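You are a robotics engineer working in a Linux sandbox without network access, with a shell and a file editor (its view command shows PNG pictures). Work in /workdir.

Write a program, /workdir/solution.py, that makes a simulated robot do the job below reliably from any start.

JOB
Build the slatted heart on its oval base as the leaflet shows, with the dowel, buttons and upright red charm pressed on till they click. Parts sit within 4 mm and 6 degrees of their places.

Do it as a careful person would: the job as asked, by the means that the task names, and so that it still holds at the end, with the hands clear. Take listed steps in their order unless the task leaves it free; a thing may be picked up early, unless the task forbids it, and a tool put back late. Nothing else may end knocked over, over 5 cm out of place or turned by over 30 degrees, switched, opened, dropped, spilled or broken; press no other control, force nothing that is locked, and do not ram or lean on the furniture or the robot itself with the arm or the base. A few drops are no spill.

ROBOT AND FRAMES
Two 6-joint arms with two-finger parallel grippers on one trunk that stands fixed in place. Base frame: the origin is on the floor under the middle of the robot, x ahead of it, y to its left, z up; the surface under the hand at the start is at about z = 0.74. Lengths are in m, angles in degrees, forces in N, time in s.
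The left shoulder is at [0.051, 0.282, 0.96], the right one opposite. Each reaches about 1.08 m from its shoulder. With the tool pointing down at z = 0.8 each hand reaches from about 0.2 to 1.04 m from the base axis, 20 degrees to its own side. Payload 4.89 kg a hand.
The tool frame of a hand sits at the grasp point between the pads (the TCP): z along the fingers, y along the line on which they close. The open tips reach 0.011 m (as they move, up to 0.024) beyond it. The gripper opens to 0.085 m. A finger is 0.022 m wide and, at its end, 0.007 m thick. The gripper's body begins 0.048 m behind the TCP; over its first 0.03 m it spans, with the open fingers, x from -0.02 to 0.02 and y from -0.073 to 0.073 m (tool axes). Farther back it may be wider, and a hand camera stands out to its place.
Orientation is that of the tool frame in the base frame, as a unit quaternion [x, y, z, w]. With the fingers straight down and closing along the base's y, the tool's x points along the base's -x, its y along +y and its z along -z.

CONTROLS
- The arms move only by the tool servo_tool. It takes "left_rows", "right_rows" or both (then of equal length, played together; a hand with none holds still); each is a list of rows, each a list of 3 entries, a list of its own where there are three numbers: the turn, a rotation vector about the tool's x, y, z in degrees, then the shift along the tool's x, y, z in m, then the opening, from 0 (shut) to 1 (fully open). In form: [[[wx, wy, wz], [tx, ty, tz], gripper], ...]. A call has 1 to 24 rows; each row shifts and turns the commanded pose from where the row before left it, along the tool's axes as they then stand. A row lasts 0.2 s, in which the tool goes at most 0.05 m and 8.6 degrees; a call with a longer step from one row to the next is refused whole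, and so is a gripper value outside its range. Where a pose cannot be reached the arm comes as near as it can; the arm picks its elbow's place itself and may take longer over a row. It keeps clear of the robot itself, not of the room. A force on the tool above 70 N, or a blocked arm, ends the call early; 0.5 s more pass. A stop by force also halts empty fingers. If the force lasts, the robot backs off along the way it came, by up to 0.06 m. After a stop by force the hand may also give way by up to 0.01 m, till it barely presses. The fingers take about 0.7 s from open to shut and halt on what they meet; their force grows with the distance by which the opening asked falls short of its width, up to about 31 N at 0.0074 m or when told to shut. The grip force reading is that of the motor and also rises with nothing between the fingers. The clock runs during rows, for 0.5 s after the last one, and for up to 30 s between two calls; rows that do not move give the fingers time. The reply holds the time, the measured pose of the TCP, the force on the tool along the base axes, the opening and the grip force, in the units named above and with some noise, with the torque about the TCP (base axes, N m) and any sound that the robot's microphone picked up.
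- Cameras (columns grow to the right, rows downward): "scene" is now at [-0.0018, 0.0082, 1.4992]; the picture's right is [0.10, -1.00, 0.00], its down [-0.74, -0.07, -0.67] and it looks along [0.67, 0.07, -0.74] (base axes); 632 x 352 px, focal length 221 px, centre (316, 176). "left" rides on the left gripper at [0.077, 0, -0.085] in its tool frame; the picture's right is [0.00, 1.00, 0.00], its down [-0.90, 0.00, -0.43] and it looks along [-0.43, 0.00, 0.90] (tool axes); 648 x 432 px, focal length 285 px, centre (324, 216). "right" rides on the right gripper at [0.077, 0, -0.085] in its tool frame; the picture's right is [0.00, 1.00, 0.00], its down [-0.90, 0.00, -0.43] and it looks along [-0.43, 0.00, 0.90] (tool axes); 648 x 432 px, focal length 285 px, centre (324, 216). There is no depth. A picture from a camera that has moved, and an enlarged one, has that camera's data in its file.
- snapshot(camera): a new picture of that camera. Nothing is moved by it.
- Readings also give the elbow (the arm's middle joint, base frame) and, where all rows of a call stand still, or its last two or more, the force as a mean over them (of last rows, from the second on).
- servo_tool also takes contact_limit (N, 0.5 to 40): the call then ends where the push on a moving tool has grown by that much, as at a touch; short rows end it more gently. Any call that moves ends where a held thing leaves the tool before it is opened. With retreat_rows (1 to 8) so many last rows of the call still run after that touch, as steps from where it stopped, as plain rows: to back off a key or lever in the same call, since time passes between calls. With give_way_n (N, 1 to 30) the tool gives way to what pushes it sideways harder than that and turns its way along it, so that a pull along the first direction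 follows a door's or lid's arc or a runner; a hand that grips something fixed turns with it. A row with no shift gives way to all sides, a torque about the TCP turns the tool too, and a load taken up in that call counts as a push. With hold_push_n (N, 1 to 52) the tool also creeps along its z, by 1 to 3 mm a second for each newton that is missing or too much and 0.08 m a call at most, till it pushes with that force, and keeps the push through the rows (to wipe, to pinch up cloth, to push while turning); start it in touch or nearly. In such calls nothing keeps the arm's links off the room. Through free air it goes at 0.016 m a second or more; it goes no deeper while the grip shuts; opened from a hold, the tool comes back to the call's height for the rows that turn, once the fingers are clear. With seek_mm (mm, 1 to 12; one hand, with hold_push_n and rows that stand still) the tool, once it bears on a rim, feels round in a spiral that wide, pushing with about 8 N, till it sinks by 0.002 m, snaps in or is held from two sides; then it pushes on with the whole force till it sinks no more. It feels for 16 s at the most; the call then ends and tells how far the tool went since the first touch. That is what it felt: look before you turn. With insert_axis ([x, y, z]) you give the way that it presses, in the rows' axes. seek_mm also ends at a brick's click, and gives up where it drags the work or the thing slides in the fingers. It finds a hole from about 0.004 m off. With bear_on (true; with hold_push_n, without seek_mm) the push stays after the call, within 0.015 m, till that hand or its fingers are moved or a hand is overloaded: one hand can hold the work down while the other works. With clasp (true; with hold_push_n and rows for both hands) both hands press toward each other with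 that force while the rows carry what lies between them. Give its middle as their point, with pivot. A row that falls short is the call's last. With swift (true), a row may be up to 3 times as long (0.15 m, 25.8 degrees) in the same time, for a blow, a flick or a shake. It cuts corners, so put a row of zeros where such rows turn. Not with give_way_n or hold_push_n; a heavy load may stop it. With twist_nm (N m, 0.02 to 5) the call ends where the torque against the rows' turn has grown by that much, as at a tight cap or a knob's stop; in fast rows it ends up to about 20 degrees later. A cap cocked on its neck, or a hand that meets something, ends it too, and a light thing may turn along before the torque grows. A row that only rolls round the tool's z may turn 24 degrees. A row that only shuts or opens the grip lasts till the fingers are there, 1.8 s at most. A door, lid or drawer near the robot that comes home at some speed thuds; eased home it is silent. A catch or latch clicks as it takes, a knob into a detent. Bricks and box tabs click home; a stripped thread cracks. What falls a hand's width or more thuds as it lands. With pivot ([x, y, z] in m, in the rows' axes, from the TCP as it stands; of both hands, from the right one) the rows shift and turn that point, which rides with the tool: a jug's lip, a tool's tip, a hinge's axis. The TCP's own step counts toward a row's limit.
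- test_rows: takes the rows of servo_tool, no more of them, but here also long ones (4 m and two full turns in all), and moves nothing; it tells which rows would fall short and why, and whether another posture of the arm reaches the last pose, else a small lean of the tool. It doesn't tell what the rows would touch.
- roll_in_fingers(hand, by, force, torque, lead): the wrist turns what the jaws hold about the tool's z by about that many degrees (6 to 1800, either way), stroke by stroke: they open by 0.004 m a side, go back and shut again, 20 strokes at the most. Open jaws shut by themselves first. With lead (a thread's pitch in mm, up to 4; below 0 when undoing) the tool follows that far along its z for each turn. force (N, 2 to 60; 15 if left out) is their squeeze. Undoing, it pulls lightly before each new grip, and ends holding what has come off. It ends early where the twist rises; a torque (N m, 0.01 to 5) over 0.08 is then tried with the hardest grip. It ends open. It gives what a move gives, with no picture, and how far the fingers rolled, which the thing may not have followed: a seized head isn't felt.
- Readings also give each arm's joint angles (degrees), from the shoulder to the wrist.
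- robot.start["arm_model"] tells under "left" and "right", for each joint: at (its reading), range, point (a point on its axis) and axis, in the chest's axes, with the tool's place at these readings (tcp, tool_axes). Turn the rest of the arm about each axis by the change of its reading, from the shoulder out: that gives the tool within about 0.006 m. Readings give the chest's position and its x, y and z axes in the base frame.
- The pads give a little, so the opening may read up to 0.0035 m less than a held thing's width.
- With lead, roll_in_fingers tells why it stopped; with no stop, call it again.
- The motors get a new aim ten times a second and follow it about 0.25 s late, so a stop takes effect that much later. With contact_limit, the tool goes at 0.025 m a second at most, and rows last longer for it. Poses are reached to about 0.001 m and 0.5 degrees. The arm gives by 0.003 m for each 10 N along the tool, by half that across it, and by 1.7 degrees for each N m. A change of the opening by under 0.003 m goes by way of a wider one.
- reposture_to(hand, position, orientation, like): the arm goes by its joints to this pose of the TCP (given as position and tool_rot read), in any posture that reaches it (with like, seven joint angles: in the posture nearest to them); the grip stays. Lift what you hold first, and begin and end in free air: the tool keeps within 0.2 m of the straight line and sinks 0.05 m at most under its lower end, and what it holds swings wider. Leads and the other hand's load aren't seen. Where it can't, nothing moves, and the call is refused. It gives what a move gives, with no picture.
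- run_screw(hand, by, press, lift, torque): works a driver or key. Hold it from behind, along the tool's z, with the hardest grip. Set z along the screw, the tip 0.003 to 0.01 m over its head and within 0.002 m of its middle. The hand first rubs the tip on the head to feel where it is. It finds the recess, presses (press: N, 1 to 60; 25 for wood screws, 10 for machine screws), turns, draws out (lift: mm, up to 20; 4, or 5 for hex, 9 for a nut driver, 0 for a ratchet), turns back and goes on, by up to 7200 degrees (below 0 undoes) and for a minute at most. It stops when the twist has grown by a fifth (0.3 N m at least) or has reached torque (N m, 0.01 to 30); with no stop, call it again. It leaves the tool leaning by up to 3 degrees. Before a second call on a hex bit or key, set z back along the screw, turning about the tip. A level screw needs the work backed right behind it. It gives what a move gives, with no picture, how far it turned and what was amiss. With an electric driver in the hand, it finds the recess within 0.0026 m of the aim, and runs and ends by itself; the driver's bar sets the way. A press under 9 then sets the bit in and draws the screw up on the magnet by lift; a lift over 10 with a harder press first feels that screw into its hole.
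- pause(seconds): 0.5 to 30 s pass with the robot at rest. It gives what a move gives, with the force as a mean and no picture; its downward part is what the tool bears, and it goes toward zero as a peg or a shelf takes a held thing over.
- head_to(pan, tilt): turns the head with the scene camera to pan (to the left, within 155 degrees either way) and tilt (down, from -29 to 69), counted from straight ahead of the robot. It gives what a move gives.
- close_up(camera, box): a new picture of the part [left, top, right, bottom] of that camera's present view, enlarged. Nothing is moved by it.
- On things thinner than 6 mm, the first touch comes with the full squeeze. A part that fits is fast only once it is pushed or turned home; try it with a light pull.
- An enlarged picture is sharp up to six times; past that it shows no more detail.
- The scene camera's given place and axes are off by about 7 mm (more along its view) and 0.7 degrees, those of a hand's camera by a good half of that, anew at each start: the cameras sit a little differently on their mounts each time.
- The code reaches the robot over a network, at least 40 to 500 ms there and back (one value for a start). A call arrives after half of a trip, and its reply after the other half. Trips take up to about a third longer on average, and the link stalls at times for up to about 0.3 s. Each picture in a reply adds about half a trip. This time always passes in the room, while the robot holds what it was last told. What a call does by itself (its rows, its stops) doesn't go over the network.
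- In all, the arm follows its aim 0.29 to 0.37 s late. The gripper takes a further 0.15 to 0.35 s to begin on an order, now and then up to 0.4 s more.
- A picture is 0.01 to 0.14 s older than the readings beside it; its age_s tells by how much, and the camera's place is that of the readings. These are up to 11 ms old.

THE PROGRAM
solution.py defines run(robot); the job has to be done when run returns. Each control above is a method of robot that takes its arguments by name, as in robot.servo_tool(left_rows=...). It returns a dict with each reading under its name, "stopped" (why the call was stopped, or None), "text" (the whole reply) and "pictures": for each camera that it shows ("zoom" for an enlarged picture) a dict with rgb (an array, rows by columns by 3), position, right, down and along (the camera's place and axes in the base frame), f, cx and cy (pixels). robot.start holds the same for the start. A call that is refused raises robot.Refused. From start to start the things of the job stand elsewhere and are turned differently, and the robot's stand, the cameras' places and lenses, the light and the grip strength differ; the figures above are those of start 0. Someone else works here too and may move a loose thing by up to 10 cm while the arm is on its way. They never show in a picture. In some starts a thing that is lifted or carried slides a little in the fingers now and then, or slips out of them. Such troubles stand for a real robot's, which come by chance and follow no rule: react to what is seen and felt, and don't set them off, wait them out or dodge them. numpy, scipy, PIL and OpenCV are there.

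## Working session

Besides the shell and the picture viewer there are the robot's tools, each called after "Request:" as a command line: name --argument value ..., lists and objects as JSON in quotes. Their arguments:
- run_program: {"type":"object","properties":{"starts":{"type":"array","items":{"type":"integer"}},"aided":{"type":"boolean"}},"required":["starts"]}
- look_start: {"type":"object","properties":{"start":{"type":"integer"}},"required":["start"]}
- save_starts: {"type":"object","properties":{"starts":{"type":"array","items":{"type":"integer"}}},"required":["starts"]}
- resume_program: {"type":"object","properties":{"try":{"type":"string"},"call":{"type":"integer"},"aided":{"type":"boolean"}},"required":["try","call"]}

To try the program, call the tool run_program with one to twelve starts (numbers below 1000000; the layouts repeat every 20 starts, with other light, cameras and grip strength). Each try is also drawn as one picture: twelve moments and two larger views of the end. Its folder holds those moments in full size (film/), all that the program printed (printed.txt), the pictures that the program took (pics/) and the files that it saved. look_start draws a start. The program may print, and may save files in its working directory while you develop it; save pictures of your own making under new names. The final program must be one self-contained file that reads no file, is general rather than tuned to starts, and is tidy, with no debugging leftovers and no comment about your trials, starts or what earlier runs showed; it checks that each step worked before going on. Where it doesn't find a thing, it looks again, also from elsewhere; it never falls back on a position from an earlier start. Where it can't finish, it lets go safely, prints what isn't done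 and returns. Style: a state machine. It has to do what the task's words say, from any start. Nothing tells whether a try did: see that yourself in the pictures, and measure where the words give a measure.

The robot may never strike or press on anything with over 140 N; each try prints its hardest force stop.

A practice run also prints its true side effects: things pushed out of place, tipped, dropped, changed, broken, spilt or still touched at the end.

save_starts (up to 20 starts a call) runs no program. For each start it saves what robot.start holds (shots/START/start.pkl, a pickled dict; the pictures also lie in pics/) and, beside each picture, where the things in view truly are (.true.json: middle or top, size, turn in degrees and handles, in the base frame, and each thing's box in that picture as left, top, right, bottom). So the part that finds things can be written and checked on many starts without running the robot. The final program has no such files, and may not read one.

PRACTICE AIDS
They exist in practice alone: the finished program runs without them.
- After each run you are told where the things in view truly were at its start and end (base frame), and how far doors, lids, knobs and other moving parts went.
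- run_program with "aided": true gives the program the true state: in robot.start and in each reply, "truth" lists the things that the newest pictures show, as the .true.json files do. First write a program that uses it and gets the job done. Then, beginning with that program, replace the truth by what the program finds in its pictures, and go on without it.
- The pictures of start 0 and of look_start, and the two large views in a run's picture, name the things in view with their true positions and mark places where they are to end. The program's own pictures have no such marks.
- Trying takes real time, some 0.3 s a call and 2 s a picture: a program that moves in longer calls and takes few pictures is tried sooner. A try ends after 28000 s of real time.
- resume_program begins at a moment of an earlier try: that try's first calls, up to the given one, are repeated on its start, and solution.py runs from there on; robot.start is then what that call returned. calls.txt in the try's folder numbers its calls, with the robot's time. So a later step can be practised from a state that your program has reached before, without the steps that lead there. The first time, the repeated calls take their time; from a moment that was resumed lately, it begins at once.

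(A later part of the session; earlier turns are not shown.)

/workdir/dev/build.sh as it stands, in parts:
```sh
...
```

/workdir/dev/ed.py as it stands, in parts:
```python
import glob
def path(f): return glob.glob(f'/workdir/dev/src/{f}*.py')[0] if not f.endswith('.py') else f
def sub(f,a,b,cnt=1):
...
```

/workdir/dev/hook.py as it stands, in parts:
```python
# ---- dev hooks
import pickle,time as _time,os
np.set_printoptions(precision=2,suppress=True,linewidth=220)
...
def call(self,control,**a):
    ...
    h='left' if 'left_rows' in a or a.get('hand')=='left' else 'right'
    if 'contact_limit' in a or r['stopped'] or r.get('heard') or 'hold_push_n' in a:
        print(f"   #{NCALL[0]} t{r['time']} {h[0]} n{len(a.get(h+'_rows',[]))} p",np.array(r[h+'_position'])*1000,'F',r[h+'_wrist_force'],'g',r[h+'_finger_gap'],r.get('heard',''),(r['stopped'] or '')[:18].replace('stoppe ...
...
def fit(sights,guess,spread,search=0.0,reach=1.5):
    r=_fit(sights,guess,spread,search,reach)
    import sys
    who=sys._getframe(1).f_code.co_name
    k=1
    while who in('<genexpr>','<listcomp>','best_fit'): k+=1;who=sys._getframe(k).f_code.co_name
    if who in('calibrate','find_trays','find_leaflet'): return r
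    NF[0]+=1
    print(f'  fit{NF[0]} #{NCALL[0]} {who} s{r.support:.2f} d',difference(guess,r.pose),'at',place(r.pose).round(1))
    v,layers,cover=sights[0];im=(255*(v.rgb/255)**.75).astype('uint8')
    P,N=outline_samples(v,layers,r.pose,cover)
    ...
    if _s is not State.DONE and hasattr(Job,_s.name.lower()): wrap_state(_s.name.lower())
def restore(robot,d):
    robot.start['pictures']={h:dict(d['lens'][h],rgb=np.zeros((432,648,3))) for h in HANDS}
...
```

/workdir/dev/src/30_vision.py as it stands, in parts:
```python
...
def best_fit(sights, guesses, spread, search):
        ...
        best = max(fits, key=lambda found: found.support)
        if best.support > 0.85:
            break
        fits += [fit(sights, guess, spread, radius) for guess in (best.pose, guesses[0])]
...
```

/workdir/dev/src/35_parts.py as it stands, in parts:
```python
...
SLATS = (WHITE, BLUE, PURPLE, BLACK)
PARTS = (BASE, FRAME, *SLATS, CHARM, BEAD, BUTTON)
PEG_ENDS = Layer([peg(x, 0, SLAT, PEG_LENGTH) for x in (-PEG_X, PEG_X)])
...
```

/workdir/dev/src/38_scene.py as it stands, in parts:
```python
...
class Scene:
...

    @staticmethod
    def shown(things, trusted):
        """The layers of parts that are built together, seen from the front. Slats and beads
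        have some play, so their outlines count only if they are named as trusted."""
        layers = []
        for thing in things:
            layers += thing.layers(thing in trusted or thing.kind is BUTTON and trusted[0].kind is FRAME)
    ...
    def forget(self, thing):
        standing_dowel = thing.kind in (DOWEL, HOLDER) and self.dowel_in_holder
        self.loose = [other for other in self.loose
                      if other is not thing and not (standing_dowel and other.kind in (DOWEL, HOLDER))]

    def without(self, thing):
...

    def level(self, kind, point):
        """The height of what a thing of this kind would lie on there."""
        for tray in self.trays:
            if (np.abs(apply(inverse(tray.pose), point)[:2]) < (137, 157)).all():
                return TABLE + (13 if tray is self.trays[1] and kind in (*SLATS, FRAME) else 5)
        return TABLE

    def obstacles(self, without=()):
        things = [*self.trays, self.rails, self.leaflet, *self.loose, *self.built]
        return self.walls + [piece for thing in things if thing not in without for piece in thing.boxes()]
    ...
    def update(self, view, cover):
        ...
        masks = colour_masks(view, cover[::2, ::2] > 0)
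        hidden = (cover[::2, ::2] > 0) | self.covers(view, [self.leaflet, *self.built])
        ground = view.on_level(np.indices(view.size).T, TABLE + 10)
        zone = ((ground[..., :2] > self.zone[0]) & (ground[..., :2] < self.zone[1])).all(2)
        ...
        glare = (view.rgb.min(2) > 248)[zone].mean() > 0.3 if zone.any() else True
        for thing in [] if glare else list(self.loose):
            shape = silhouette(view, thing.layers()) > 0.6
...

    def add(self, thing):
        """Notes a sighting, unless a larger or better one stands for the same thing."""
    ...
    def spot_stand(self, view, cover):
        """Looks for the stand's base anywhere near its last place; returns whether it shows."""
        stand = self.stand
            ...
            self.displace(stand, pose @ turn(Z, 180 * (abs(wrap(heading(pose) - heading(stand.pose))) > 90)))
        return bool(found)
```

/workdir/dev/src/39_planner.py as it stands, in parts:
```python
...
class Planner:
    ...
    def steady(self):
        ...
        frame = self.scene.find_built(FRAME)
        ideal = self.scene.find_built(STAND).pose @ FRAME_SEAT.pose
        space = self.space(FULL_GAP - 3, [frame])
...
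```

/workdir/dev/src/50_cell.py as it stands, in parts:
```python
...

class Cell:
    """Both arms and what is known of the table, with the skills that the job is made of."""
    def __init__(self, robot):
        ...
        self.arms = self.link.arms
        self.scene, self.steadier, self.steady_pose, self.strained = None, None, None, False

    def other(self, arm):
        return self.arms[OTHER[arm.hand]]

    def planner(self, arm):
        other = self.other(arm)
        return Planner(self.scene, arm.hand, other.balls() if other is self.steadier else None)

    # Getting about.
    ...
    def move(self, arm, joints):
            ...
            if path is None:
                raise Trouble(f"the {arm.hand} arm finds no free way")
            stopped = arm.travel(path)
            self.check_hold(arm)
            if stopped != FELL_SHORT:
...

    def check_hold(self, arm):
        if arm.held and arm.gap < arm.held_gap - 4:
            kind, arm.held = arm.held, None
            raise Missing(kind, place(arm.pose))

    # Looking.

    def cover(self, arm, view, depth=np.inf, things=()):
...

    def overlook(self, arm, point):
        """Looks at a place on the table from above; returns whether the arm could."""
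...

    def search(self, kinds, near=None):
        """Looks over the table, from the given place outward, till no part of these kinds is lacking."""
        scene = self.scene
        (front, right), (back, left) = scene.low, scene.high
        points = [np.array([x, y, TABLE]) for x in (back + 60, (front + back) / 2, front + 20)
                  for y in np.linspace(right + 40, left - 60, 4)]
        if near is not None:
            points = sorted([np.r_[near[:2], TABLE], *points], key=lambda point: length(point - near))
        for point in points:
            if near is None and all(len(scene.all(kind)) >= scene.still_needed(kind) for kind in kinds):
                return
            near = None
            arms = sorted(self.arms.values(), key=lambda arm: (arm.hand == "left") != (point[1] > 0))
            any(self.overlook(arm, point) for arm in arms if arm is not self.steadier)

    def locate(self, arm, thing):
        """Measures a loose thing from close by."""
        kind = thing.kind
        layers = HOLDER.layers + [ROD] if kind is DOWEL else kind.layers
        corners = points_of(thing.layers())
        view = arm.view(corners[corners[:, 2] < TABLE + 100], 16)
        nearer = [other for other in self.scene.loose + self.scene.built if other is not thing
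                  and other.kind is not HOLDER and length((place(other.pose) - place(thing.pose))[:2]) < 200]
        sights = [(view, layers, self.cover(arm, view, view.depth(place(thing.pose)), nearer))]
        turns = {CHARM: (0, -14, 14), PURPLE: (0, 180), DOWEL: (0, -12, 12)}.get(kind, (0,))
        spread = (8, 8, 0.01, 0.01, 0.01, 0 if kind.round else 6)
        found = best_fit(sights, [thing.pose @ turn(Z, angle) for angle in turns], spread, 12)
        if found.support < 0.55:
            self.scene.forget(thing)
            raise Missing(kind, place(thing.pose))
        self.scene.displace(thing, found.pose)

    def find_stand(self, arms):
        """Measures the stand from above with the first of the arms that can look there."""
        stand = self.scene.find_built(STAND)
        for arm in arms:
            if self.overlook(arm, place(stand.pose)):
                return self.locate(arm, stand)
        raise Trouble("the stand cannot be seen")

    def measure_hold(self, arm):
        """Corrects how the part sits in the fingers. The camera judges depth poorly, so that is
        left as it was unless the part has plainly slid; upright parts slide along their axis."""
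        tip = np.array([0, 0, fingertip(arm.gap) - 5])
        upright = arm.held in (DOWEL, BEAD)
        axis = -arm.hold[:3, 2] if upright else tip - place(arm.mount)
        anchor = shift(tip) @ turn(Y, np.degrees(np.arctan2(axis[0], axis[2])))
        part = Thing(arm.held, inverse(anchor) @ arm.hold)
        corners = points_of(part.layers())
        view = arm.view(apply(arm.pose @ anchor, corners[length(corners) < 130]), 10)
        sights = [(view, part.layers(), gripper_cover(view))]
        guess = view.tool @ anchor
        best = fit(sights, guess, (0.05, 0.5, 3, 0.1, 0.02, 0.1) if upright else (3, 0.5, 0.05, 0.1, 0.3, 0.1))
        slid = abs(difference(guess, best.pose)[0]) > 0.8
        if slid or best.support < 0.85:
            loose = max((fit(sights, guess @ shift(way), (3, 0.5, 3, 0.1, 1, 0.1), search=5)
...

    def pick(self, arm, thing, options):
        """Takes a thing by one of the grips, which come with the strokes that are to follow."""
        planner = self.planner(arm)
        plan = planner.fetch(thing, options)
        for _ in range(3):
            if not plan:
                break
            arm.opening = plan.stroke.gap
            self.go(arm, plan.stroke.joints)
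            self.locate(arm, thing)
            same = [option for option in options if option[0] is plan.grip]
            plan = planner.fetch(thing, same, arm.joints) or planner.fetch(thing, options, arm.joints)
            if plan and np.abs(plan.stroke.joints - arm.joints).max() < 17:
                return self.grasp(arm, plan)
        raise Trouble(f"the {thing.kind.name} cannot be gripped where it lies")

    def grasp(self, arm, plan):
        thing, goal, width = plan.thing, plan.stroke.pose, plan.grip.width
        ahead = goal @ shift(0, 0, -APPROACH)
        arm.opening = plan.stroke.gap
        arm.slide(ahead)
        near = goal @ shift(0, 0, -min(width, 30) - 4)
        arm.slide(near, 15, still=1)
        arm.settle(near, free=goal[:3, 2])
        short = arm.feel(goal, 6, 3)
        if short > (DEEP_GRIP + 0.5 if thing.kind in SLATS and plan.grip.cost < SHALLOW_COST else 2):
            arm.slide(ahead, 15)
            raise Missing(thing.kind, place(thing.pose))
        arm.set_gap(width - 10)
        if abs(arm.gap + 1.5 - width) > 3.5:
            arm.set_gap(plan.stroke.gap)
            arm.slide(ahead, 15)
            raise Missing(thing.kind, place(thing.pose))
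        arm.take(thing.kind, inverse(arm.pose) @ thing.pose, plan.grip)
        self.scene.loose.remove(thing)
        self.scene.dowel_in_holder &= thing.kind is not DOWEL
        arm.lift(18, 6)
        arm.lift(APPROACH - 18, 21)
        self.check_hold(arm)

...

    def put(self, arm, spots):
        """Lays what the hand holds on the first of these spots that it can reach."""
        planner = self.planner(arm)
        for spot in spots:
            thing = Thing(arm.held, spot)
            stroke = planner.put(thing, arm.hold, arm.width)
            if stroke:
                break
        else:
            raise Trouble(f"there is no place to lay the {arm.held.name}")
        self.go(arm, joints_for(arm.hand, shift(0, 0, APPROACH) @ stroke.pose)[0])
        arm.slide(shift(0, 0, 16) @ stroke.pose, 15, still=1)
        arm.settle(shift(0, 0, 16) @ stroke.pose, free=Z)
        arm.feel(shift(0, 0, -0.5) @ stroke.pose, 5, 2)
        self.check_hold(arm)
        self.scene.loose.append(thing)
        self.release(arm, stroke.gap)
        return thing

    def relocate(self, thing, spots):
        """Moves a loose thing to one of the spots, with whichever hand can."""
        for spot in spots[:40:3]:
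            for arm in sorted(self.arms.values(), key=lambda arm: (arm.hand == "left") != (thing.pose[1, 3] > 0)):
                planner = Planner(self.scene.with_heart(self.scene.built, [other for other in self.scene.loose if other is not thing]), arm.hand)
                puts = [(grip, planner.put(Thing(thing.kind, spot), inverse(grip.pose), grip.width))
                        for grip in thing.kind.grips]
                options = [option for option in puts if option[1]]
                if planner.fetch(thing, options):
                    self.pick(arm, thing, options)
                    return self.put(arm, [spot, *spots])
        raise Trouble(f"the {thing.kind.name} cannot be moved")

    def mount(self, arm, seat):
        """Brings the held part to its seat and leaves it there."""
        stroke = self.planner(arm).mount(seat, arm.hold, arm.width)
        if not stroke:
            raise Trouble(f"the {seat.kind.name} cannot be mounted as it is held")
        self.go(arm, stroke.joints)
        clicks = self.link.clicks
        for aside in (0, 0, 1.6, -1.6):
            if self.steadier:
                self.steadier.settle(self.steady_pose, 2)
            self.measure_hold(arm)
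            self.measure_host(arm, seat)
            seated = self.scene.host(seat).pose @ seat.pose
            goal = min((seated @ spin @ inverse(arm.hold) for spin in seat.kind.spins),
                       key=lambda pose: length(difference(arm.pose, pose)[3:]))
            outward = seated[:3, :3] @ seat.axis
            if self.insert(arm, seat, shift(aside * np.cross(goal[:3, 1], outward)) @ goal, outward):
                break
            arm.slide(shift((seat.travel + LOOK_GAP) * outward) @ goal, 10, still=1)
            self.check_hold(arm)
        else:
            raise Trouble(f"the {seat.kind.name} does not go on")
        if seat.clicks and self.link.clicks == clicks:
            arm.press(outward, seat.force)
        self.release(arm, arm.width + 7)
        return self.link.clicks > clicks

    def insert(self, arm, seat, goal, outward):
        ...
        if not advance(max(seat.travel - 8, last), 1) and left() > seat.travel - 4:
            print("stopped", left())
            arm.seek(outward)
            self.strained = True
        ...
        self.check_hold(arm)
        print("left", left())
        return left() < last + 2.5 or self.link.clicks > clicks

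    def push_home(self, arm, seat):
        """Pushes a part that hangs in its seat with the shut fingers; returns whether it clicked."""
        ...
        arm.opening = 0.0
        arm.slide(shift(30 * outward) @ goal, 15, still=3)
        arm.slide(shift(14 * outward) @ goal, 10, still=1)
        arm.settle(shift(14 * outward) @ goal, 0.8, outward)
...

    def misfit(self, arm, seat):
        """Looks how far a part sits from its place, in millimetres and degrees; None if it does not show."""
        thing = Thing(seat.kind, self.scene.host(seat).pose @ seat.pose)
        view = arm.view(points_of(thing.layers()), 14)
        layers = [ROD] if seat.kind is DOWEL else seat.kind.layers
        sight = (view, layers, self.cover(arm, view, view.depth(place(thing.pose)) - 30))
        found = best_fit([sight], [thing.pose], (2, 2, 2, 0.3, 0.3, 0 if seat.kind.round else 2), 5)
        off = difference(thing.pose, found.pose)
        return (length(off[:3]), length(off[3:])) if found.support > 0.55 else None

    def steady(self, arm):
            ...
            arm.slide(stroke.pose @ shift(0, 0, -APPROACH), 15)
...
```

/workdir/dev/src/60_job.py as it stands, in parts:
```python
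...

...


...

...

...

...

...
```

```bash
cd /workdir; cat > /tmp/e.py <<'E'
import sys;sys.path.insert(0,'/workdir/dev')
from ed import *
# ---------------- scene
method('38','level','''    def level(self, kind, point):
        """The height of what a thing of this kind would lie on there."""
        for tray in self.trays:
            if (np.abs(apply(inverse(tray.pose), point)[:2]) < (137, 157)).all():
                return TABLE + (13 if tray is self.trays[1] and kind in (*SLATS, FRAME) else 5)
        if self.built and kind in SMALL_PARTS and length(apply(inverse(self.stand.pose), point)[:2] / (79, 55)) < 1:
            return TABLE + 19
        return TABLE
''')
method('38','covers','''    @staticmethod
    def covers(view, things, above=0.0):
        """Where the things show, as far as they reach above this height."""
        layers = [layer for thing in things for layer in thing.layers() if points_of([layer])[:, 2].max() > above]
        return cv2.dilate(silhouette(view, layers), np.ones((5, 5))) > 0.2
''')
sub('38','''self.covers(view, [self.leaflet, *self.built])
''','''self.covers(view, [self.leaflet, *self.built], TABLE + 25)
        masks["black"] &= ~self.covers(view, self.built + self.all(STAND))
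''')
sub('38','''for thing in [] if glare else list(self.loose):''','''for thing in [thing for thing in self.loose if thing.kind is not STAND and not glare]:''')
sub('35','''PARTS = (BASE, FRAME, *SLATS, CHARM, BEAD, BUTTON)''','''SMALL_PARTS = (CHARM, BEAD, BUTTON)
PARTS = (BASE, FRAME, *SLATS, *SMALL_PARTS)''')
open(path('30'),'a').write('''def shows_hole(view, point):
    """Whether a level face is much darker at this point than round it."""
    middle, ring = (pick_out(view.rgb, view.project(point + at_height(circle(radius), 0))).mean() for radius in (1.3, 5))
    return middle < 0.72 * ring


''')
# ---------------- cell
sub('50','''        self.scene, self.steadier, self.steady_pose, self.strained = None, None, None, False
''','''        self.scene, self.steadier, self.steady_pose, self.strained = None, None, None, False
        self.shunned, self.searches = [], 0
''')
sub('50','''    def planner(self, arm):
        other = self.other(arm)
        return Planner(self.scene, arm.hand, other.balls() if other is self.steadier else None)
''','''    def free_arms(self, point):
        """The arms that do not steady the frame, the one on the point's side first."""
        arms = sorted(self.arms.values(), key=lambda arm: (arm.hand == "left") != (point[1] > 0))
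        return [arm for arm in arms if arm is not self.steadier]

    def planner(self, arm, scene=None):
        other = self.other(arm)
        return Planner(scene or self.scene, arm.hand, other.balls() if other is self.steadier else None)
''')
method('50','check_hold','''    def check_hold(self, arm):
        if arm.held and arm.gap < arm.held_gap - 4:
            lost, arm.held = Thing(arm.held, arm.pose @ arm.hold), None
            if lost.kind is STAND:
                self.scene.loose.append(Thing(STAND, flat(*place(lost.pose)[:2], TABLE, heading(lost.pose))))
            raise Missing(lost.kind, place(lost.pose))
''')
method('50','cover','''    def cover(self, arm, view, depth=np.inf, layers=()):
        """Where the arms, what the hand holds and these layers hide what lies at this depth."""
        balls = self.other(arm).balls()
        canvas = draw_balls(view, balls[view.depth(balls[:, :3]) < depth], gripper_cover(view))
        layers = [*layers, *Thing(arm.held, view.tool @ arm.hold).layers()] if arm.held else layers
        if layers:
            canvas[cv2.dilate(draw(view, layers, np.eye(4))[0], np.ones((11, 11))) > 0] = 255
        return canvas
''')
method('50','overlook','''    def face(self, arm, point, distance, first=0):
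        """Turns the hand's camera on a point from above; returns whether the arm could."""
        first %= len(LOOK_DIRECTIONS)
        joints = self.planner(arm).look_at(point, distance, LOOK_DIRECTIONS[first:] + LOOK_DIRECTIONS[:first])
        if joints is None:
            return False
        if not arm.held:
            arm.opening = FULL_GAP
        try:
            self.go(arm, joints)
        except NoWay:
            return False
        return True
''')
sub('50','''raise Trouble(f"the {arm.hand} arm finds no free way")''','''raise NoWay(f"the {arm.hand} arm finds no free way")''')
sub('50','''class Cell:''','''class NoWay(Trouble):
    """An arm cannot get to a posture."""


class Cell:''')
method('50','search','''    def search(self, kinds, near=None):
        """Looks over the table, from the given place outward, till no part of these kinds is lacking.
        A search that comes to nothing is followed by one from other directions."""
        scene = self.scene
        (front, right), (back, left) = scene.low, scene.high
        points = [np.array([x, y, TABLE]) for x in (back + 60, (front + back) / 2, front + 20)
                  for y in np.linspace(right + 20, left - 40, 4)]
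        if near is not None:
            points = sorted([np.r_[near[:2], TABLE], *points], key=lambda point: length(point - near))
        for point in points:
            if near is None and not any(map(scene.lacks, kinds)):
                return
            near = None
            for arm in self.free_arms(point)[::1 - 2 * (self.searches % 2)]:
                if self.face(arm, point, 380, 7 * self.searches):
                    scene.update(*self.look(arm))
                    break
        self.searches += 1
''')
sub('38','''    def add(self, thing):''','''    def lacks(self, kind):
        return len(self.all(kind)) < self.still_needed(kind)

    def add(self, thing):''')
method('50','locate','''    def locate(self, arm, thing):
        """Measures a thing on the table from close by."""
        kind, scene = thing.kind, self.scene
        in_holder = kind is DOWEL and scene.dowel_in_holder
        anchor = flat(*place(thing.pose), heading(thing.pose))
        lying = inverse(anchor) @ thing.pose
        corners = points_of(thing.layers())
        view = arm.view(corners[corners[:, 2] < TABLE + 100], 16)
        depth = view.depth(thing.middle)
        nearer = [layer for other in scene.loose + scene.built for layer in other.layers()
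                  if other is not thing and other.kind is not HOLDER and length((other.middle - thing.middle)[:2]) < 200
                  and points_of([layer])[:, 2].max() > thing.middle[2] and view.depth(points_of([layer])).min() > 15]
        layers = HOLDER.layers + [ROD] if in_holder else [layer.moved(lying) for layer in kind.layers]
        turns = {CHARM: (0, -14, 14), PURPLE: (0, 180), DOWEL: (0, -12, 12) if in_holder else (0,)}.get(kind, (0,))
        spread = (8, 8, 0.01, 0.01, 0.01, 0 if kind.round and abs(lying[2, 2]) > 0.9 else 6)
        found = best_fit([(view, layers, self.cover(arm, view, depth, nearer))],
                         [anchor @ turn(Z, angle) for angle in turns], spread, 12)
        found.pose = found.pose @ lying
        if found.support < (0.55 if kind is STAND else 0.8) and not in_holder and thing not in scene.built:
            found = max(found, self.examine(arm, thing), key=lambda found: found.support)
        if found.support < 0.55:
            scene.forget(thing)
            raise Missing(kind, thing.middle)
        scene.displace(thing, found.pose)
        if kind.turning_grips and thing.rest != 1 and shows_hole(view, thing.middle + 6.5 * Z) != (thing.rest == 2):
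            thing.pose = thing.pose @ shift(0, 0, 13) @ turn(Y, 180)

    def examine(self, arm, thing):
        """Finds from two pictures in which rest, how high and how aslant a thing has come to lie."""
        kind, looks, near = thing.kind, [], arm.aim
        for pose in (near @ shift(0, 0, -45), near):
            arm.slide(pose, 15, still=2)
            view = arm.view(points_of(thing.layers()), 22)
            looks.append((view, self.cover(arm, view, view.depth(thing.middle))))
        anchor = thing.pose @ inverse(kind.rests[thing.rest])
        level = self.scene.level(kind, thing.middle)
        slant = {BUTTON: 1, CHARM: 3, BEAD: 15}.get(kind, 8)
        fits = []
        for number, rest in enumerate(kind.rests):
            sights = [(view, [layer.moved(rest) for layer in kind.layers], cover) for view, cover in looks]
            yaws = kind.headings(number, 30) if kind in SMALL_PARTS else heading(anchor) + np.array([0, -8, 8, 180])
            rough = max((fit(sights, flat(*place(anchor)[:2], level, yaw), (8, 8, 3, slant / 3, slant / 3, 15), 12)
                         for yaw in yaws), key=lambda found: found.support)
            toward = place(looks[1][0].camera) - place(rough.pose)
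            guesses = [shift(toward * rise / toward[2]) @ rough.pose for rise in (0, 7, 14, -7)]
            fits.append(best_fit(sights, guesses, (8, 8, 6, slant, slant, 10), 6))
            fits[-1].pose = fits[-1].pose @ rest
            fits[-1].support -= 0.05
        return max(fits, key=lambda found: found.support)
''')
sub('38','''        self.loose = [other for other in self.loose
                      if other is not thing and not (standing_dowel and other.kind in (DOWEL, HOLDER))]
''','''        gone = self.all(DOWEL) + self.all(HOLDER) if standing_dowel else [thing]
        self.loose = [other for other in self.loose if other not in gone or other.kind is STAND]
''')
method('50','find_stand','''    def find_stand(self, arms):
        """Measures the stand from above with the first of the arms that can look there."""
        stand = self.scene.stand
        for arm, first in itertools.product(arms, (0, 0, 7)):
            if self.face(arm, place(stand.pose), 380, first):
                try:
                    return self.locate(arm, stand)
                except Missing:
                    self.scene.spot_stand(*self.look(arm))
        raise Trouble("the stand cannot be seen")

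    def twist(self, arm):
        """How many degrees the frame is turned against the stand; None if that does not show."""
        frame = self.scene.find_built(FRAME)
        if not self.face(arm, place(frame.pose), 330):
            return None
        riders = self.scene.riders(frame)
        view = arm.view(points_of(self.scene.shown(riders, riders)), 15)
        layers = [layer.moved(inverse(frame.pose)) for thing in riders for layer in thing.layers()]
        square_on = self.scene.stand.pose @ FRAME_SEAT.pose
        found = best_fit([(view, layers, self.cover(arm, view, 330))], [square_on], (3, 0.5, 3, 0.5, 5, 0.5), 8)
        return abs(difference(square_on, found.pose)[4]) if found.support > 0.35 else None
''')
sub('38','''        """Looks for the stand's base anywhere near its last place; returns whether it shows."""''','''        """Looks for the stand's base anywhere near its last place."""''')
sub('38','''        return bool(found)
''','')
method('50','measure_hold','''    def measure_hold(self, arm, knocked):
        """Corrects how the part sits in the fingers. The camera judges depth poorly, so that is
        left as it was unless the part has plainly slid; upright parts slide along their axis."""
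        tip = np.array([0, 0, fingertip(arm.gap) - 5])
        upright = arm.held in (DOWEL, BEAD)
        axis = -arm.hold[:3, 2] if upright else tip - place(arm.mount)
        anchor = shift(tip) @ turn(Y, np.degrees(np.arctan2(axis[0], axis[2])))
        part = Thing(arm.held, inverse(anchor) @ arm.hold)
        corners = points_of(part.layers())
        view = arm.view(apply(arm.pose @ anchor, corners[length(corners) < 130]), 10)
        sights = [(view, part.layers(), gripper_cover(view))]
        guess = view.tool @ anchor
        if upright:
            spread = (0.05, 0.5, 3, 0.1, 2 if knocked else 0.02, 0.1)
            best = best_fit(sights, [guess @ shift(0, 0, slide) for slide in (0, 4, 8)], spread, 0)
            slid = best.support < 0.7
        else:
            best = fit(sights, guess, (3, 0.5, 0.05, 0.1, 0.3, 0.1))
            slid = abs(difference(guess, best.pose)[0]) > 0.8
        if slid or best.support < 0.85 and not upright:
            ways = ((0, 0, 0), (0, 0, 5), (-5, 0, 0), (5, 0, 0))
            loose = best_fit(sights, [guess @ shift(way) for way in ways], (3, 0.5, 3, 0.1, 1, 0.1), 5)
            best = loose if slid and not upright or loose.support > best.support + 0.1 else best
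        if best.support > 0.6:
            arm.hold = inverse(view.tool) @ best.pose @ part.pose
''')
sub('30','''        if best.support > 0.85:
            break''','''        if best.support > 0.8 or not search:
            break''')
method('50','pick','''    def pick(self, arm, thing, options):
        """Takes a thing by one of the grips, which come with the strokes that are to follow."""
        planner = self.planner(arm)
        untried = [option for option in options if option[0] not in self.shunned]

        def plan_for(*choices, like=None):
            return next(filter(None, (planner.fetch(thing, choice, like) for choice in choices)), None)

        plan = plan_for(untried, options)
        for _ in range(3):
            if not plan:
                break
            arm.opening = plan.stroke.gap
            self.go(arm, plan.stroke.joints)
            self.locate(arm, thing)
            plan = plan_for([option for option in options if option[0] is plan.grip], untried, options, like=arm.joints)
            if plan and np.abs(plan.stroke.joints - arm.joints).max() < 17:
                return self.grasp(arm, plan)
        raise Trouble(f"the {thing.kind.name} cannot be gripped like that where it lies")
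''')
method('50','grasp','''    def grasp(self, arm, plan):
        thing, goal, width = plan.thing, plan.stroke.pose, plan.grip.width
        ahead = goal @ shift(0, 0, -APPROACH)
        arm.opening = plan.stroke.gap
        arm.slide(ahead)
        near = goal @ shift(0, 0, -min(width, 30) - 4)
        arm.slide(near, 15, still=1)
        arm.settle(near, free=goal[:3, 2])
        short = arm.feel(goal, 6, 3)
        if short < (DEEP_GRIP + 0.5 if thing.kind in SLATS and plan.grip.cost < SHALLOW_COST else 2):
            arm.set_gap(width - 10)
        if abs(arm.gap + 0.5 - width) > 3.5:
            self.shunned.append(plan.grip)
            arm.set_gap(plan.stroke.gap)
            arm.slide(ahead, 15)
            raise Missing(thing.kind, thing.middle)
        arm.take(thing.kind, inverse(arm.pose) @ thing.pose, plan.grip)
        self.scene.loose.remove(thing)
        self.scene.dowel_in_holder &= thing.kind is not DOWEL
        arm.lift(18, 6)
        arm.lift(APPROACH - 18, 21)
        self.check_hold(arm)
''')
method('50','put','''    def put(self, arm, spots):
        """Lays what the hand holds on the first of these spots that it can reach."""
        planner = self.planner(arm)
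        for spot in spots:
            thing = Thing(arm.held, spot)
            stroke = planner.put(thing, arm.hold, arm.width)
            if stroke:
                break
        else:
            raise Trouble(f"there is no place to lay the {arm.held.name}")
        self.go(arm, stroke.joints)
        arm.slide(shift(0, 0, 16) @ stroke.pose, 15, still=1)
        arm.settle(shift(0, 0, 16) @ stroke.pose, free=Z)
        arm.feel(shift(0, 0, -0.5) @ stroke.pose, 5, 2)
        self.check_hold(arm)
        self.scene.loose.append(thing)
        self.release(arm, stroke.gap)
        return thing

    def empty_hands(self):
        for arm in self.arms.values():
            if arm.held:
                held = Thing(arm.held, arm.pose @ arm.hold)
                self.put(arm, (spot for rest in range(len(held.kind.rests))
                               for spot in free_spots(self.scene, held, rest)[:90:2]))
''')
method('50','relocate','''    def relocate(self, thing, spots):
        """Moves a loose thing to the first of the spots that a hand can bring it to; None if there is none."""
        kind, hands = thing.kind, []
        for arm in self.free_arms(thing.middle):
            planner = self.planner(arm, self.scene.without(thing))
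            grips = [grip for grip in (kind.turning_grips if thing.rest else ()) or kind.grips if planner.pick(thing, grip)]
            hands += [(arm, planner, grips)] if grips else []
        for spot in spots if hands else ():
            for arm, planner, grips in hands:
                puts = [(grip, planner.put(Thing(kind, spot), inverse(grip.pose), grip.width)) for grip in grips]
                if any(stroke for _, stroke in puts):
                    self.pick(arm, thing, [option for option in puts if option[1]])
                    moved = self.put(arm, itertools.chain([spot], spots))
                    moved.handled = thing.handled
                    return moved
        return None

    def drag(self, thing):
        """Draws a thing that is hemmed in to where it can be gripped, by the shut fingers pressed on its top."""
        for offset in itertools.islice(ways_out(self.scene, thing), 24):
            moved = Thing(thing.kind, shift(offset) @ thing.pose)
            for arm in self.free_arms(thing.middle):
                planner = self.planner(arm, self.scene.without(thing))
                stroke = planner.drag(thing, offset)
                if stroke and any(planner.pick(moved, grip) for grip in (*thing.kind.grips, *thing.kind.turning_grips)):
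                    return self.draw_along(arm, thing, stroke, 1.2 * offset)
        raise Trouble(f"the {thing.kind.name} cannot be moved")

    def draw_along(self, arm, thing, stroke, offset):
        arm.opening = FULL_GAP
        self.go(arm, stroke.joints)
        known = thing.middle
        self.locate(arm, thing)
        touch = shift(thing.middle - known) @ stroke.pose
        arm.set_gap(0)
        arm.slide(shift(0, 0, 12) @ touch, 15, still=1)
        if arm.feel(shift(0, 0, -4) @ touch, 2.5, 1.5) > 0.5:
            arm.slide(shift(offset) @ arm.aim, 3, hold_push_n=4)
            thing.pose = shift(offset) @ thing.pose
        arm.lift(APPROACH, 15)
        arm.set_gap(FULL_GAP)
        self.locate(arm, thing)
''')
sub('50','''        for aside in (0, 0, 1.6, -1.6):''','''        for attempt, aside in enumerate((0, 0, 1.6, -1.6)):''')
sub('50','self.measure_hold(arm)','self.measure_hold(arm, attempt > 0)')
sub('50','''            print("stopped", left())
''','')
sub('50','''        print("left", left())
''','')
sub('50','''    def push_home(self, arm, seat):''','''    def push_home(self, arm, seat, force):''')
sub('50','''        arm.slide(shift(30 * outward) @ goal, 15, still=3)
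''','''        arm.slide(shift(max((place(goal) - place(arm.aim)) @ outward + 30, 0) * outward) @ arm.aim, 15)
        arm.slide(shift(30 * outward) @ goal, 15, still=3)
''')
sub('50','''        arm.press(outward, seat.force)
        arm.slide(shift(APPROACH''','''        arm.press(outward, force)
        arm.slide(shift(APPROACH''')
method('50','misfit','''    def misfit(self, arm, seat):
        """Looks how far a part sits beside its place and how far it is turned; None if it does not show."""
        thing = Thing(seat.kind, self.scene.host(seat).pose @ seat.pose)
        view = arm.view(points_of(thing.layers()), 14)
        layers = [ROD] if seat.kind is DOWEL else seat.kind.layers
        sight = (view, layers, self.cover(arm, view, view.depth(place(thing.pose)) - 30))
        found = best_fit([sight], [thing.pose], (2, 2, 3, 0.3, 0.3, 0 if seat.kind.round else 3), 6)
        off = difference(thing.pose, found.pose)
        return (length(off[:2] if seat.in_front else off[:3]), length(off[3:])) if found.support > 0.5 else None
''')
sub('50','place(self.scene.find_built(STAND).pose)','place(self.scene.stand.pose)',9)
sub('50','self.scene.find_built(STAND).pose','self.scene.stand.pose')
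sub('39','self.scene.find_built(STAND).pose','self.scene.stand.pose')

s=open(path('60')).read()
s=s[:s.index('class State')]+'''class State(enum.Enum):
    CALIBRATE = "find how the hands' cameras sit"
    SURVEY = "find the trays, the leaflet and the parts"
    CHOOSE = "decide what comes next"
    ARRANGE = "make room and set the stand where both arms can work on it"
    SHIFT = "lay a part so that it can be gripped for mounting"
    FETCH = "pick the next part up"
    MOUNT = "put the part in its place"
    PUSH = "push the part home"
    CHECK = "see that the part sits"
    RECOVER = "get straight after a setback"
    FINISH = "let go and look the heart over"
    GIVE_UP = "let go safely and tell what is not done"
    DONE = "stop"


class Job:
    """Each state has a method of its name, which returns the state that follows."""
    PATIENCE = 12

    def __init__(self, robot):
        self.cell = Cell(robot)
        self.step, self.setbacks, self.trouble, self.site = 0, 0, None, None
        self.prospects, self.plan, self.arm = None, None, None
        self.clicked, self.pushes, self.posture = False, 0, None

    @property
    def scene(self):
        return self.cell.scene

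    @property
    def seat(self):
        return LEAFLET_ORDER[self.step]

    def run(self, state=State.CALIBRATE):
        while state is not State.DONE:
            try:
                state = getattr(self, state.name.lower())()
            except Trouble as trouble:
                print(f"Could not {state.value}: {trouble}.")
                self.trouble, self.setbacks, state = trouble, self.setbacks + 1, State.RECOVER
            if self.setbacks > self.PATIENCE and state is not State.DONE:
                state = State.GIVE_UP

    def calibrate(self):
        arms = self.cell.arms.values()
        for arm in arms:
            arm.lift(1180 - arm.pose[2, 3], 45)
        for arm in arms:
            for pose in SURVEY_POSES[arm.hand]:
                self.cell.go(arm, joints_for(arm.hand, pose)[0])
                if arm.calibrate():
                    break
        return State.SURVEY

    def survey(self):
        looks = []
        for arm in reversed(self.cell.arms.values()):
            for pose in SURVEY_POSES[arm.hand]:
                aside = turn(Z, 12 * self.setbacks * (-1) ** self.setbacks)
                self.cell.go(arm, joints_for(arm.hand, pose @ aside)[0])
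                looks.append(self.cell.look(arm))
        trays = find_trays(looks)
        if len(trays) < 2:
            raise Trouble("the trays do not show")
        leaflet = find_leaflet(looks, np.mean([place(tray.pose) for tray in trays], 0))
        self.cell.scene = Scene(trays, leaflet.pose)
        for look in looks:
            self.scene.update(*look)
        self.cell.search((*PARTS, DOWEL))
        return State.CHOOSE

    def choose(self):
        if self.step == len(LEAFLET_ORDER):
            return State.FINISH
        if self.step > 0 and not self.scene.built:
            return State.ARRANGE
        if self.seat.host is BASE and self.scene.lacks(BASE):
            raise Missing(BASE, None)
        if self.arm and self.arm.held is self.seat.kind:
            return State.MOUNT
        things = self.scene.all(self.seat.kind)
        if not things:
            raise Missing(self.seat.kind, None)
        self.prospects = Prospects(self.scene, self.seat)
        steadier = self.cell.steadier
        self.plan = self.prospects.best(things, steadier and OTHER[steadier.hand], enough=15)
        return State.FETCH if self.plan else State.SHIFT

    def arrange(self):
        scene = self.scene
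        if self.site is None:
            self.site = choose_site(scene, scene.stand)
        for thing, prospects in in_the_way(scene, self.site):
            self.clear_away(thing, prospects)
            return State.ARRANGE
        stand = self.cell.relocate(scene.stand, [self.site])
        if not stand:
            self.site = None
            raise Trouble("the stand cannot be set on its site")
        scene.loose.remove(stand)
        scene.built.append(stand)
        self.setbacks = 0
        return State.CHOOSE

    def clear_away(self, thing, prospects):
        """Lays a thing where it can be fetched from, turns it a step toward its proper rest, or drags it free."""
        thing.handled += 1
        rest = thing.rest - 1 if thing.rest and thing.kind.turning_grips else 0
        spots = free_spots(prospects.scene, thing, rest)[:240:3]
        if not self.cell.relocate(thing, (spot for spot in spots if rest or prospects.best([Thing(thing.kind, spot)], enough=99))):
            self.cell.drag(thing)

    def shift(self):
        self.setbacks += 1
        self.cell.unsteady()
        self.clear_away(min(self.scene.all(self.seat.kind), key=lambda thing: thing.handled), self.prospects)
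        return State.CHOOSE

    def fetch(self):
        self.arm = self.cell.arms[self.plan.hand]
        if self.seat.in_front:
            self.cell.steady(self.cell.other(self.arm))
        elif self.seat.kind is FRAME:
            self.cell.find_stand([self.arm, self.cell.other(self.arm)])
        self.cell.pick(self.arm, self.plan.thing, self.prospects.grips(self.plan.hand)[1])
        return State.MOUNT

    def mount(self):
        if self.seat.in_front:
            self.cell.steady(self.cell.other(self.arm))
        self.clicked, self.pushes = self.cell.mount(self.arm, self.seat), 0
        self.posture = self.arm.joints
        return State.PUSH if self.seat.kind in SLATS else State.CHECK

    def push(self):
        self.cell.go(self.arm, self.posture)
        self.clicked = self.cell.push_home(self.arm, self.seat, self.seat.force + 3 * self.pushes)
        self.pushes += 1
        return State.CHECK

    def check(self):
        """A part sits once it has clicked; one that has no click must be seen in its place,
        or at least be missing from the table."""
        seat, name = self.seat, self.seat.kind.name
        misfit = self.cell.misfit(self.arm, seat)
        if misfit is None and not self.clicked:
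            self.cell.search([seat.kind], place(self.scene.host(seat).pose))
            if not self.scene.lacks(seat.kind):
                raise Trouble(f"the {name} has fallen off")
        fits = self.clicked if seat.clicks else misfit is None or misfit[0] < 4 and misfit[1] < 6
        if not fits and seat.force and self.pushes < 3:
            return State.PUSH
        if not fits:
            print(f"Not done: the {name} of step {self.step + 1} does not sit as it should.")
        self.scene.build_in(seat)
        self.cell.shunned.clear()
        self.step, self.setbacks = self.step + 1, 0
        return State.CHOOSE

    def recover(self):
        trouble, cell = self.trouble, self.cell
        if self.scene is None:
            return State.SURVEY
        if not isinstance(trouble, Missing):
            cell.empty_hands()
        elif trouble.kind is STAND or self.scene.find_built(trouble.kind) and not self.scene.still_needed(trouble.kind):
            cell.unsteady()
            cell.find_stand(cell.free_arms(place(self.scene.stand.pose)))
        else:
            if trouble.point is None:
                cell.unsteady()
            cell.search([trouble.kind], trouble.point)
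        return State.CHOOSE

    def finish(self):
        cell = self.cell
        helper = cell.steadier or cell.other(self.arm)
        cell.unsteady()
        cell.find_stand([helper, self.arm])
        if (cell.twist(helper) or cell.twist(self.arm) or 0) > 3.5 and self.setbacks < 2:
            cell.steady(helper)
            raise Trouble("the frame was turned on its dowel and has been set square")
        for arm in cell.arms.values():
            cell.park(arm)
        print("The heart is built.")
        return State.DONE

    def give_up(self):
        cell = self.cell
        for let_go in (cell.empty_hands, cell.unsteady, *(lambda arm=arm: cell.park(arm) for arm in cell.arms.values())):
            try:
                let_go()
            except Trouble as trouble:
                print(f"Could not get clear: {trouble}.")
        print("Not done:", ", ".join(seat.kind.name for seat in LEAFLET_ORDER[self.step:]) or "the last look at the heart")
        return State.DONE


def run(robot):
    Job(robot).run()
'''
open(path('60'),'w').write(s)
s=open('/workdir/dev/hook.py').read()
s=s.replace("""    if 'contact_limit' in a or r['stopped']""","""    for k in r:
        if 'out of reach' in k: print('   SHORT',NCALL[0],r[k],r['left_joint angles'],r['right_joint angles'])
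    if len(a.get(h+'_rows',[]))==1 and not any(a[h+'_rows'][0][0]+a[h+'_rows'][0][1]) and r[h+'_grip_force']>8: print('   gap',round(a[h+'_rows'][0][2]*85,1),'->',r[h+'_finger_gap'])
    if 'contact_limit' in a or r['stopped']""")
s=s.replace("""def restore(""","""_mf=Cell.misfit
def mf(self,*a):
    r=_mf(self,*a);print('misfit',r and np.round(r,1));return r
Cell.misfit=mf
_tw=Cell.twist
def tw(self,*a):
    r=_tw(self,*a);print('twist',r);return r
Cell.twist=tw
_sh=shows_hole
def shows_hole(view,point):
    print('hole',np.round(np.divide(*(pick_out(view.rgb, view.project(point + at_height(circle(radius), 0))).mean() for radius in (1.3, 5))),2));return _sh(view,point)
_bf=best_fit;QUIET=[0]
def best_fit(sights,guesses,spread,search):
    QUIET[0]+=1
    try: r=_bf(sights,guesses,spread,search)
    finally: QUIET[0]-=1
    return report(sys._getframe(1).f_code.co_name,sights,guesses[0],spread,r)
def restore(""")
a=s.index("    import sys\n");b=s.index("    if who in('calibrate'")
s=s[:a]+"""    if QUIET[0]: return r
    k=1;who=sys._getframe(1).f_code.co_name
    while who in('<genexpr>','<listcomp>'): k+=1;who=sys._getframe(k).f_code.co_name
    return r if who=='examine' else report(who,sights,guess,spread,r)
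def report(who,sights,guess,spread,r):
"""+s[b:]
s=s.replace("import pickle,time as _time,os","import pickle,time as _time,os,sys").replace("v,layers,cover=sights[0]","v,layers,cover=sights[-1]")
open('/workdir/dev/hook.py','w').write(s)
E
python3 /tmp/e.py && dev/build.sh dev/hook.py; python3 dev/ms.py 041_start6 0.6 75
```

```text
(no output)
```

View /workdir/pics/m.png

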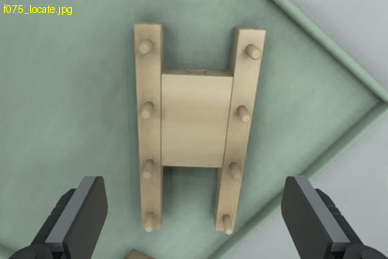

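```bash
cd /workdir; ls; ls dev dev/src runs; wc -l dev/src/*.py; cat dev/build.sh
```

```text
dev
pics
runs
shots
solution.py
start0
tmp_sheet.py
dev:
ba1.py
ba2.py
build.sh
cal_ba.pkl
col1.py
d1.py
d2.py
det1.py
det2.py
det3.py
det4.py
e1.py
e10.py
e2.py
e3.py
e4.py
e5.py
e6.py
e7.py
e8.py
e9.py
ed.py
fing1.py
fing2.py
fing3.pkl
fing3.py
fing4.py
help.py
hook.py
kin.py
lg.sh
lib0.py
lib1.py
meas1.py
meas2.py
meas3.py
mont.py
mounts.pkl
ms.py
off.py
pf1.py
pf2.py
pf3.py
pfit.py
pl1.py
pl2.py
res.py
scenes.pkl
show.py
sm.sh
src
sv.py
truth_table.py
vlib.py
x1.py
x2.py

dev/src:
10_geometry.py
20_body.py
25_shapes.py
30_vision.py
35_parts.py
37_spotting.py
38_scene.py
39_planner.py
40_arm.py
50_cell.py
60_job.py

runs:
030_start20
031_start20
031_start9
032_start7
033_start20
033_start9
034_start9
035_start20
035_start9
036_start9
037_start9
038_start9
039_start20
040_start9
041_start0
041_start1
041_start2
041_start3
041_start4
041_start5
041_start6
041_start7
   123 dev/src/10_geometry.py
   222 dev/src/20_body.py
    91 dev/src/25_shapes.py
   225 dev/src/30_vision.py
   244 dev/src/35_parts.py
   118 dev/src/37_spotting.py
   150 dev/src/38_scene.py
   279 dev/src/39_planner.py
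   190 dev/src/40_arm.py
   489 dev/src/50_cell.py
   203 dev/src/60_job.py
  2334 total
#!/bin/bash
# build.sh [extra files...]  -> solution.py
cd /workdir
cat dev/src/*.py "$@" > solution.py
python3 -c "import ast;ast.parse(open('solution.py').read())"
```

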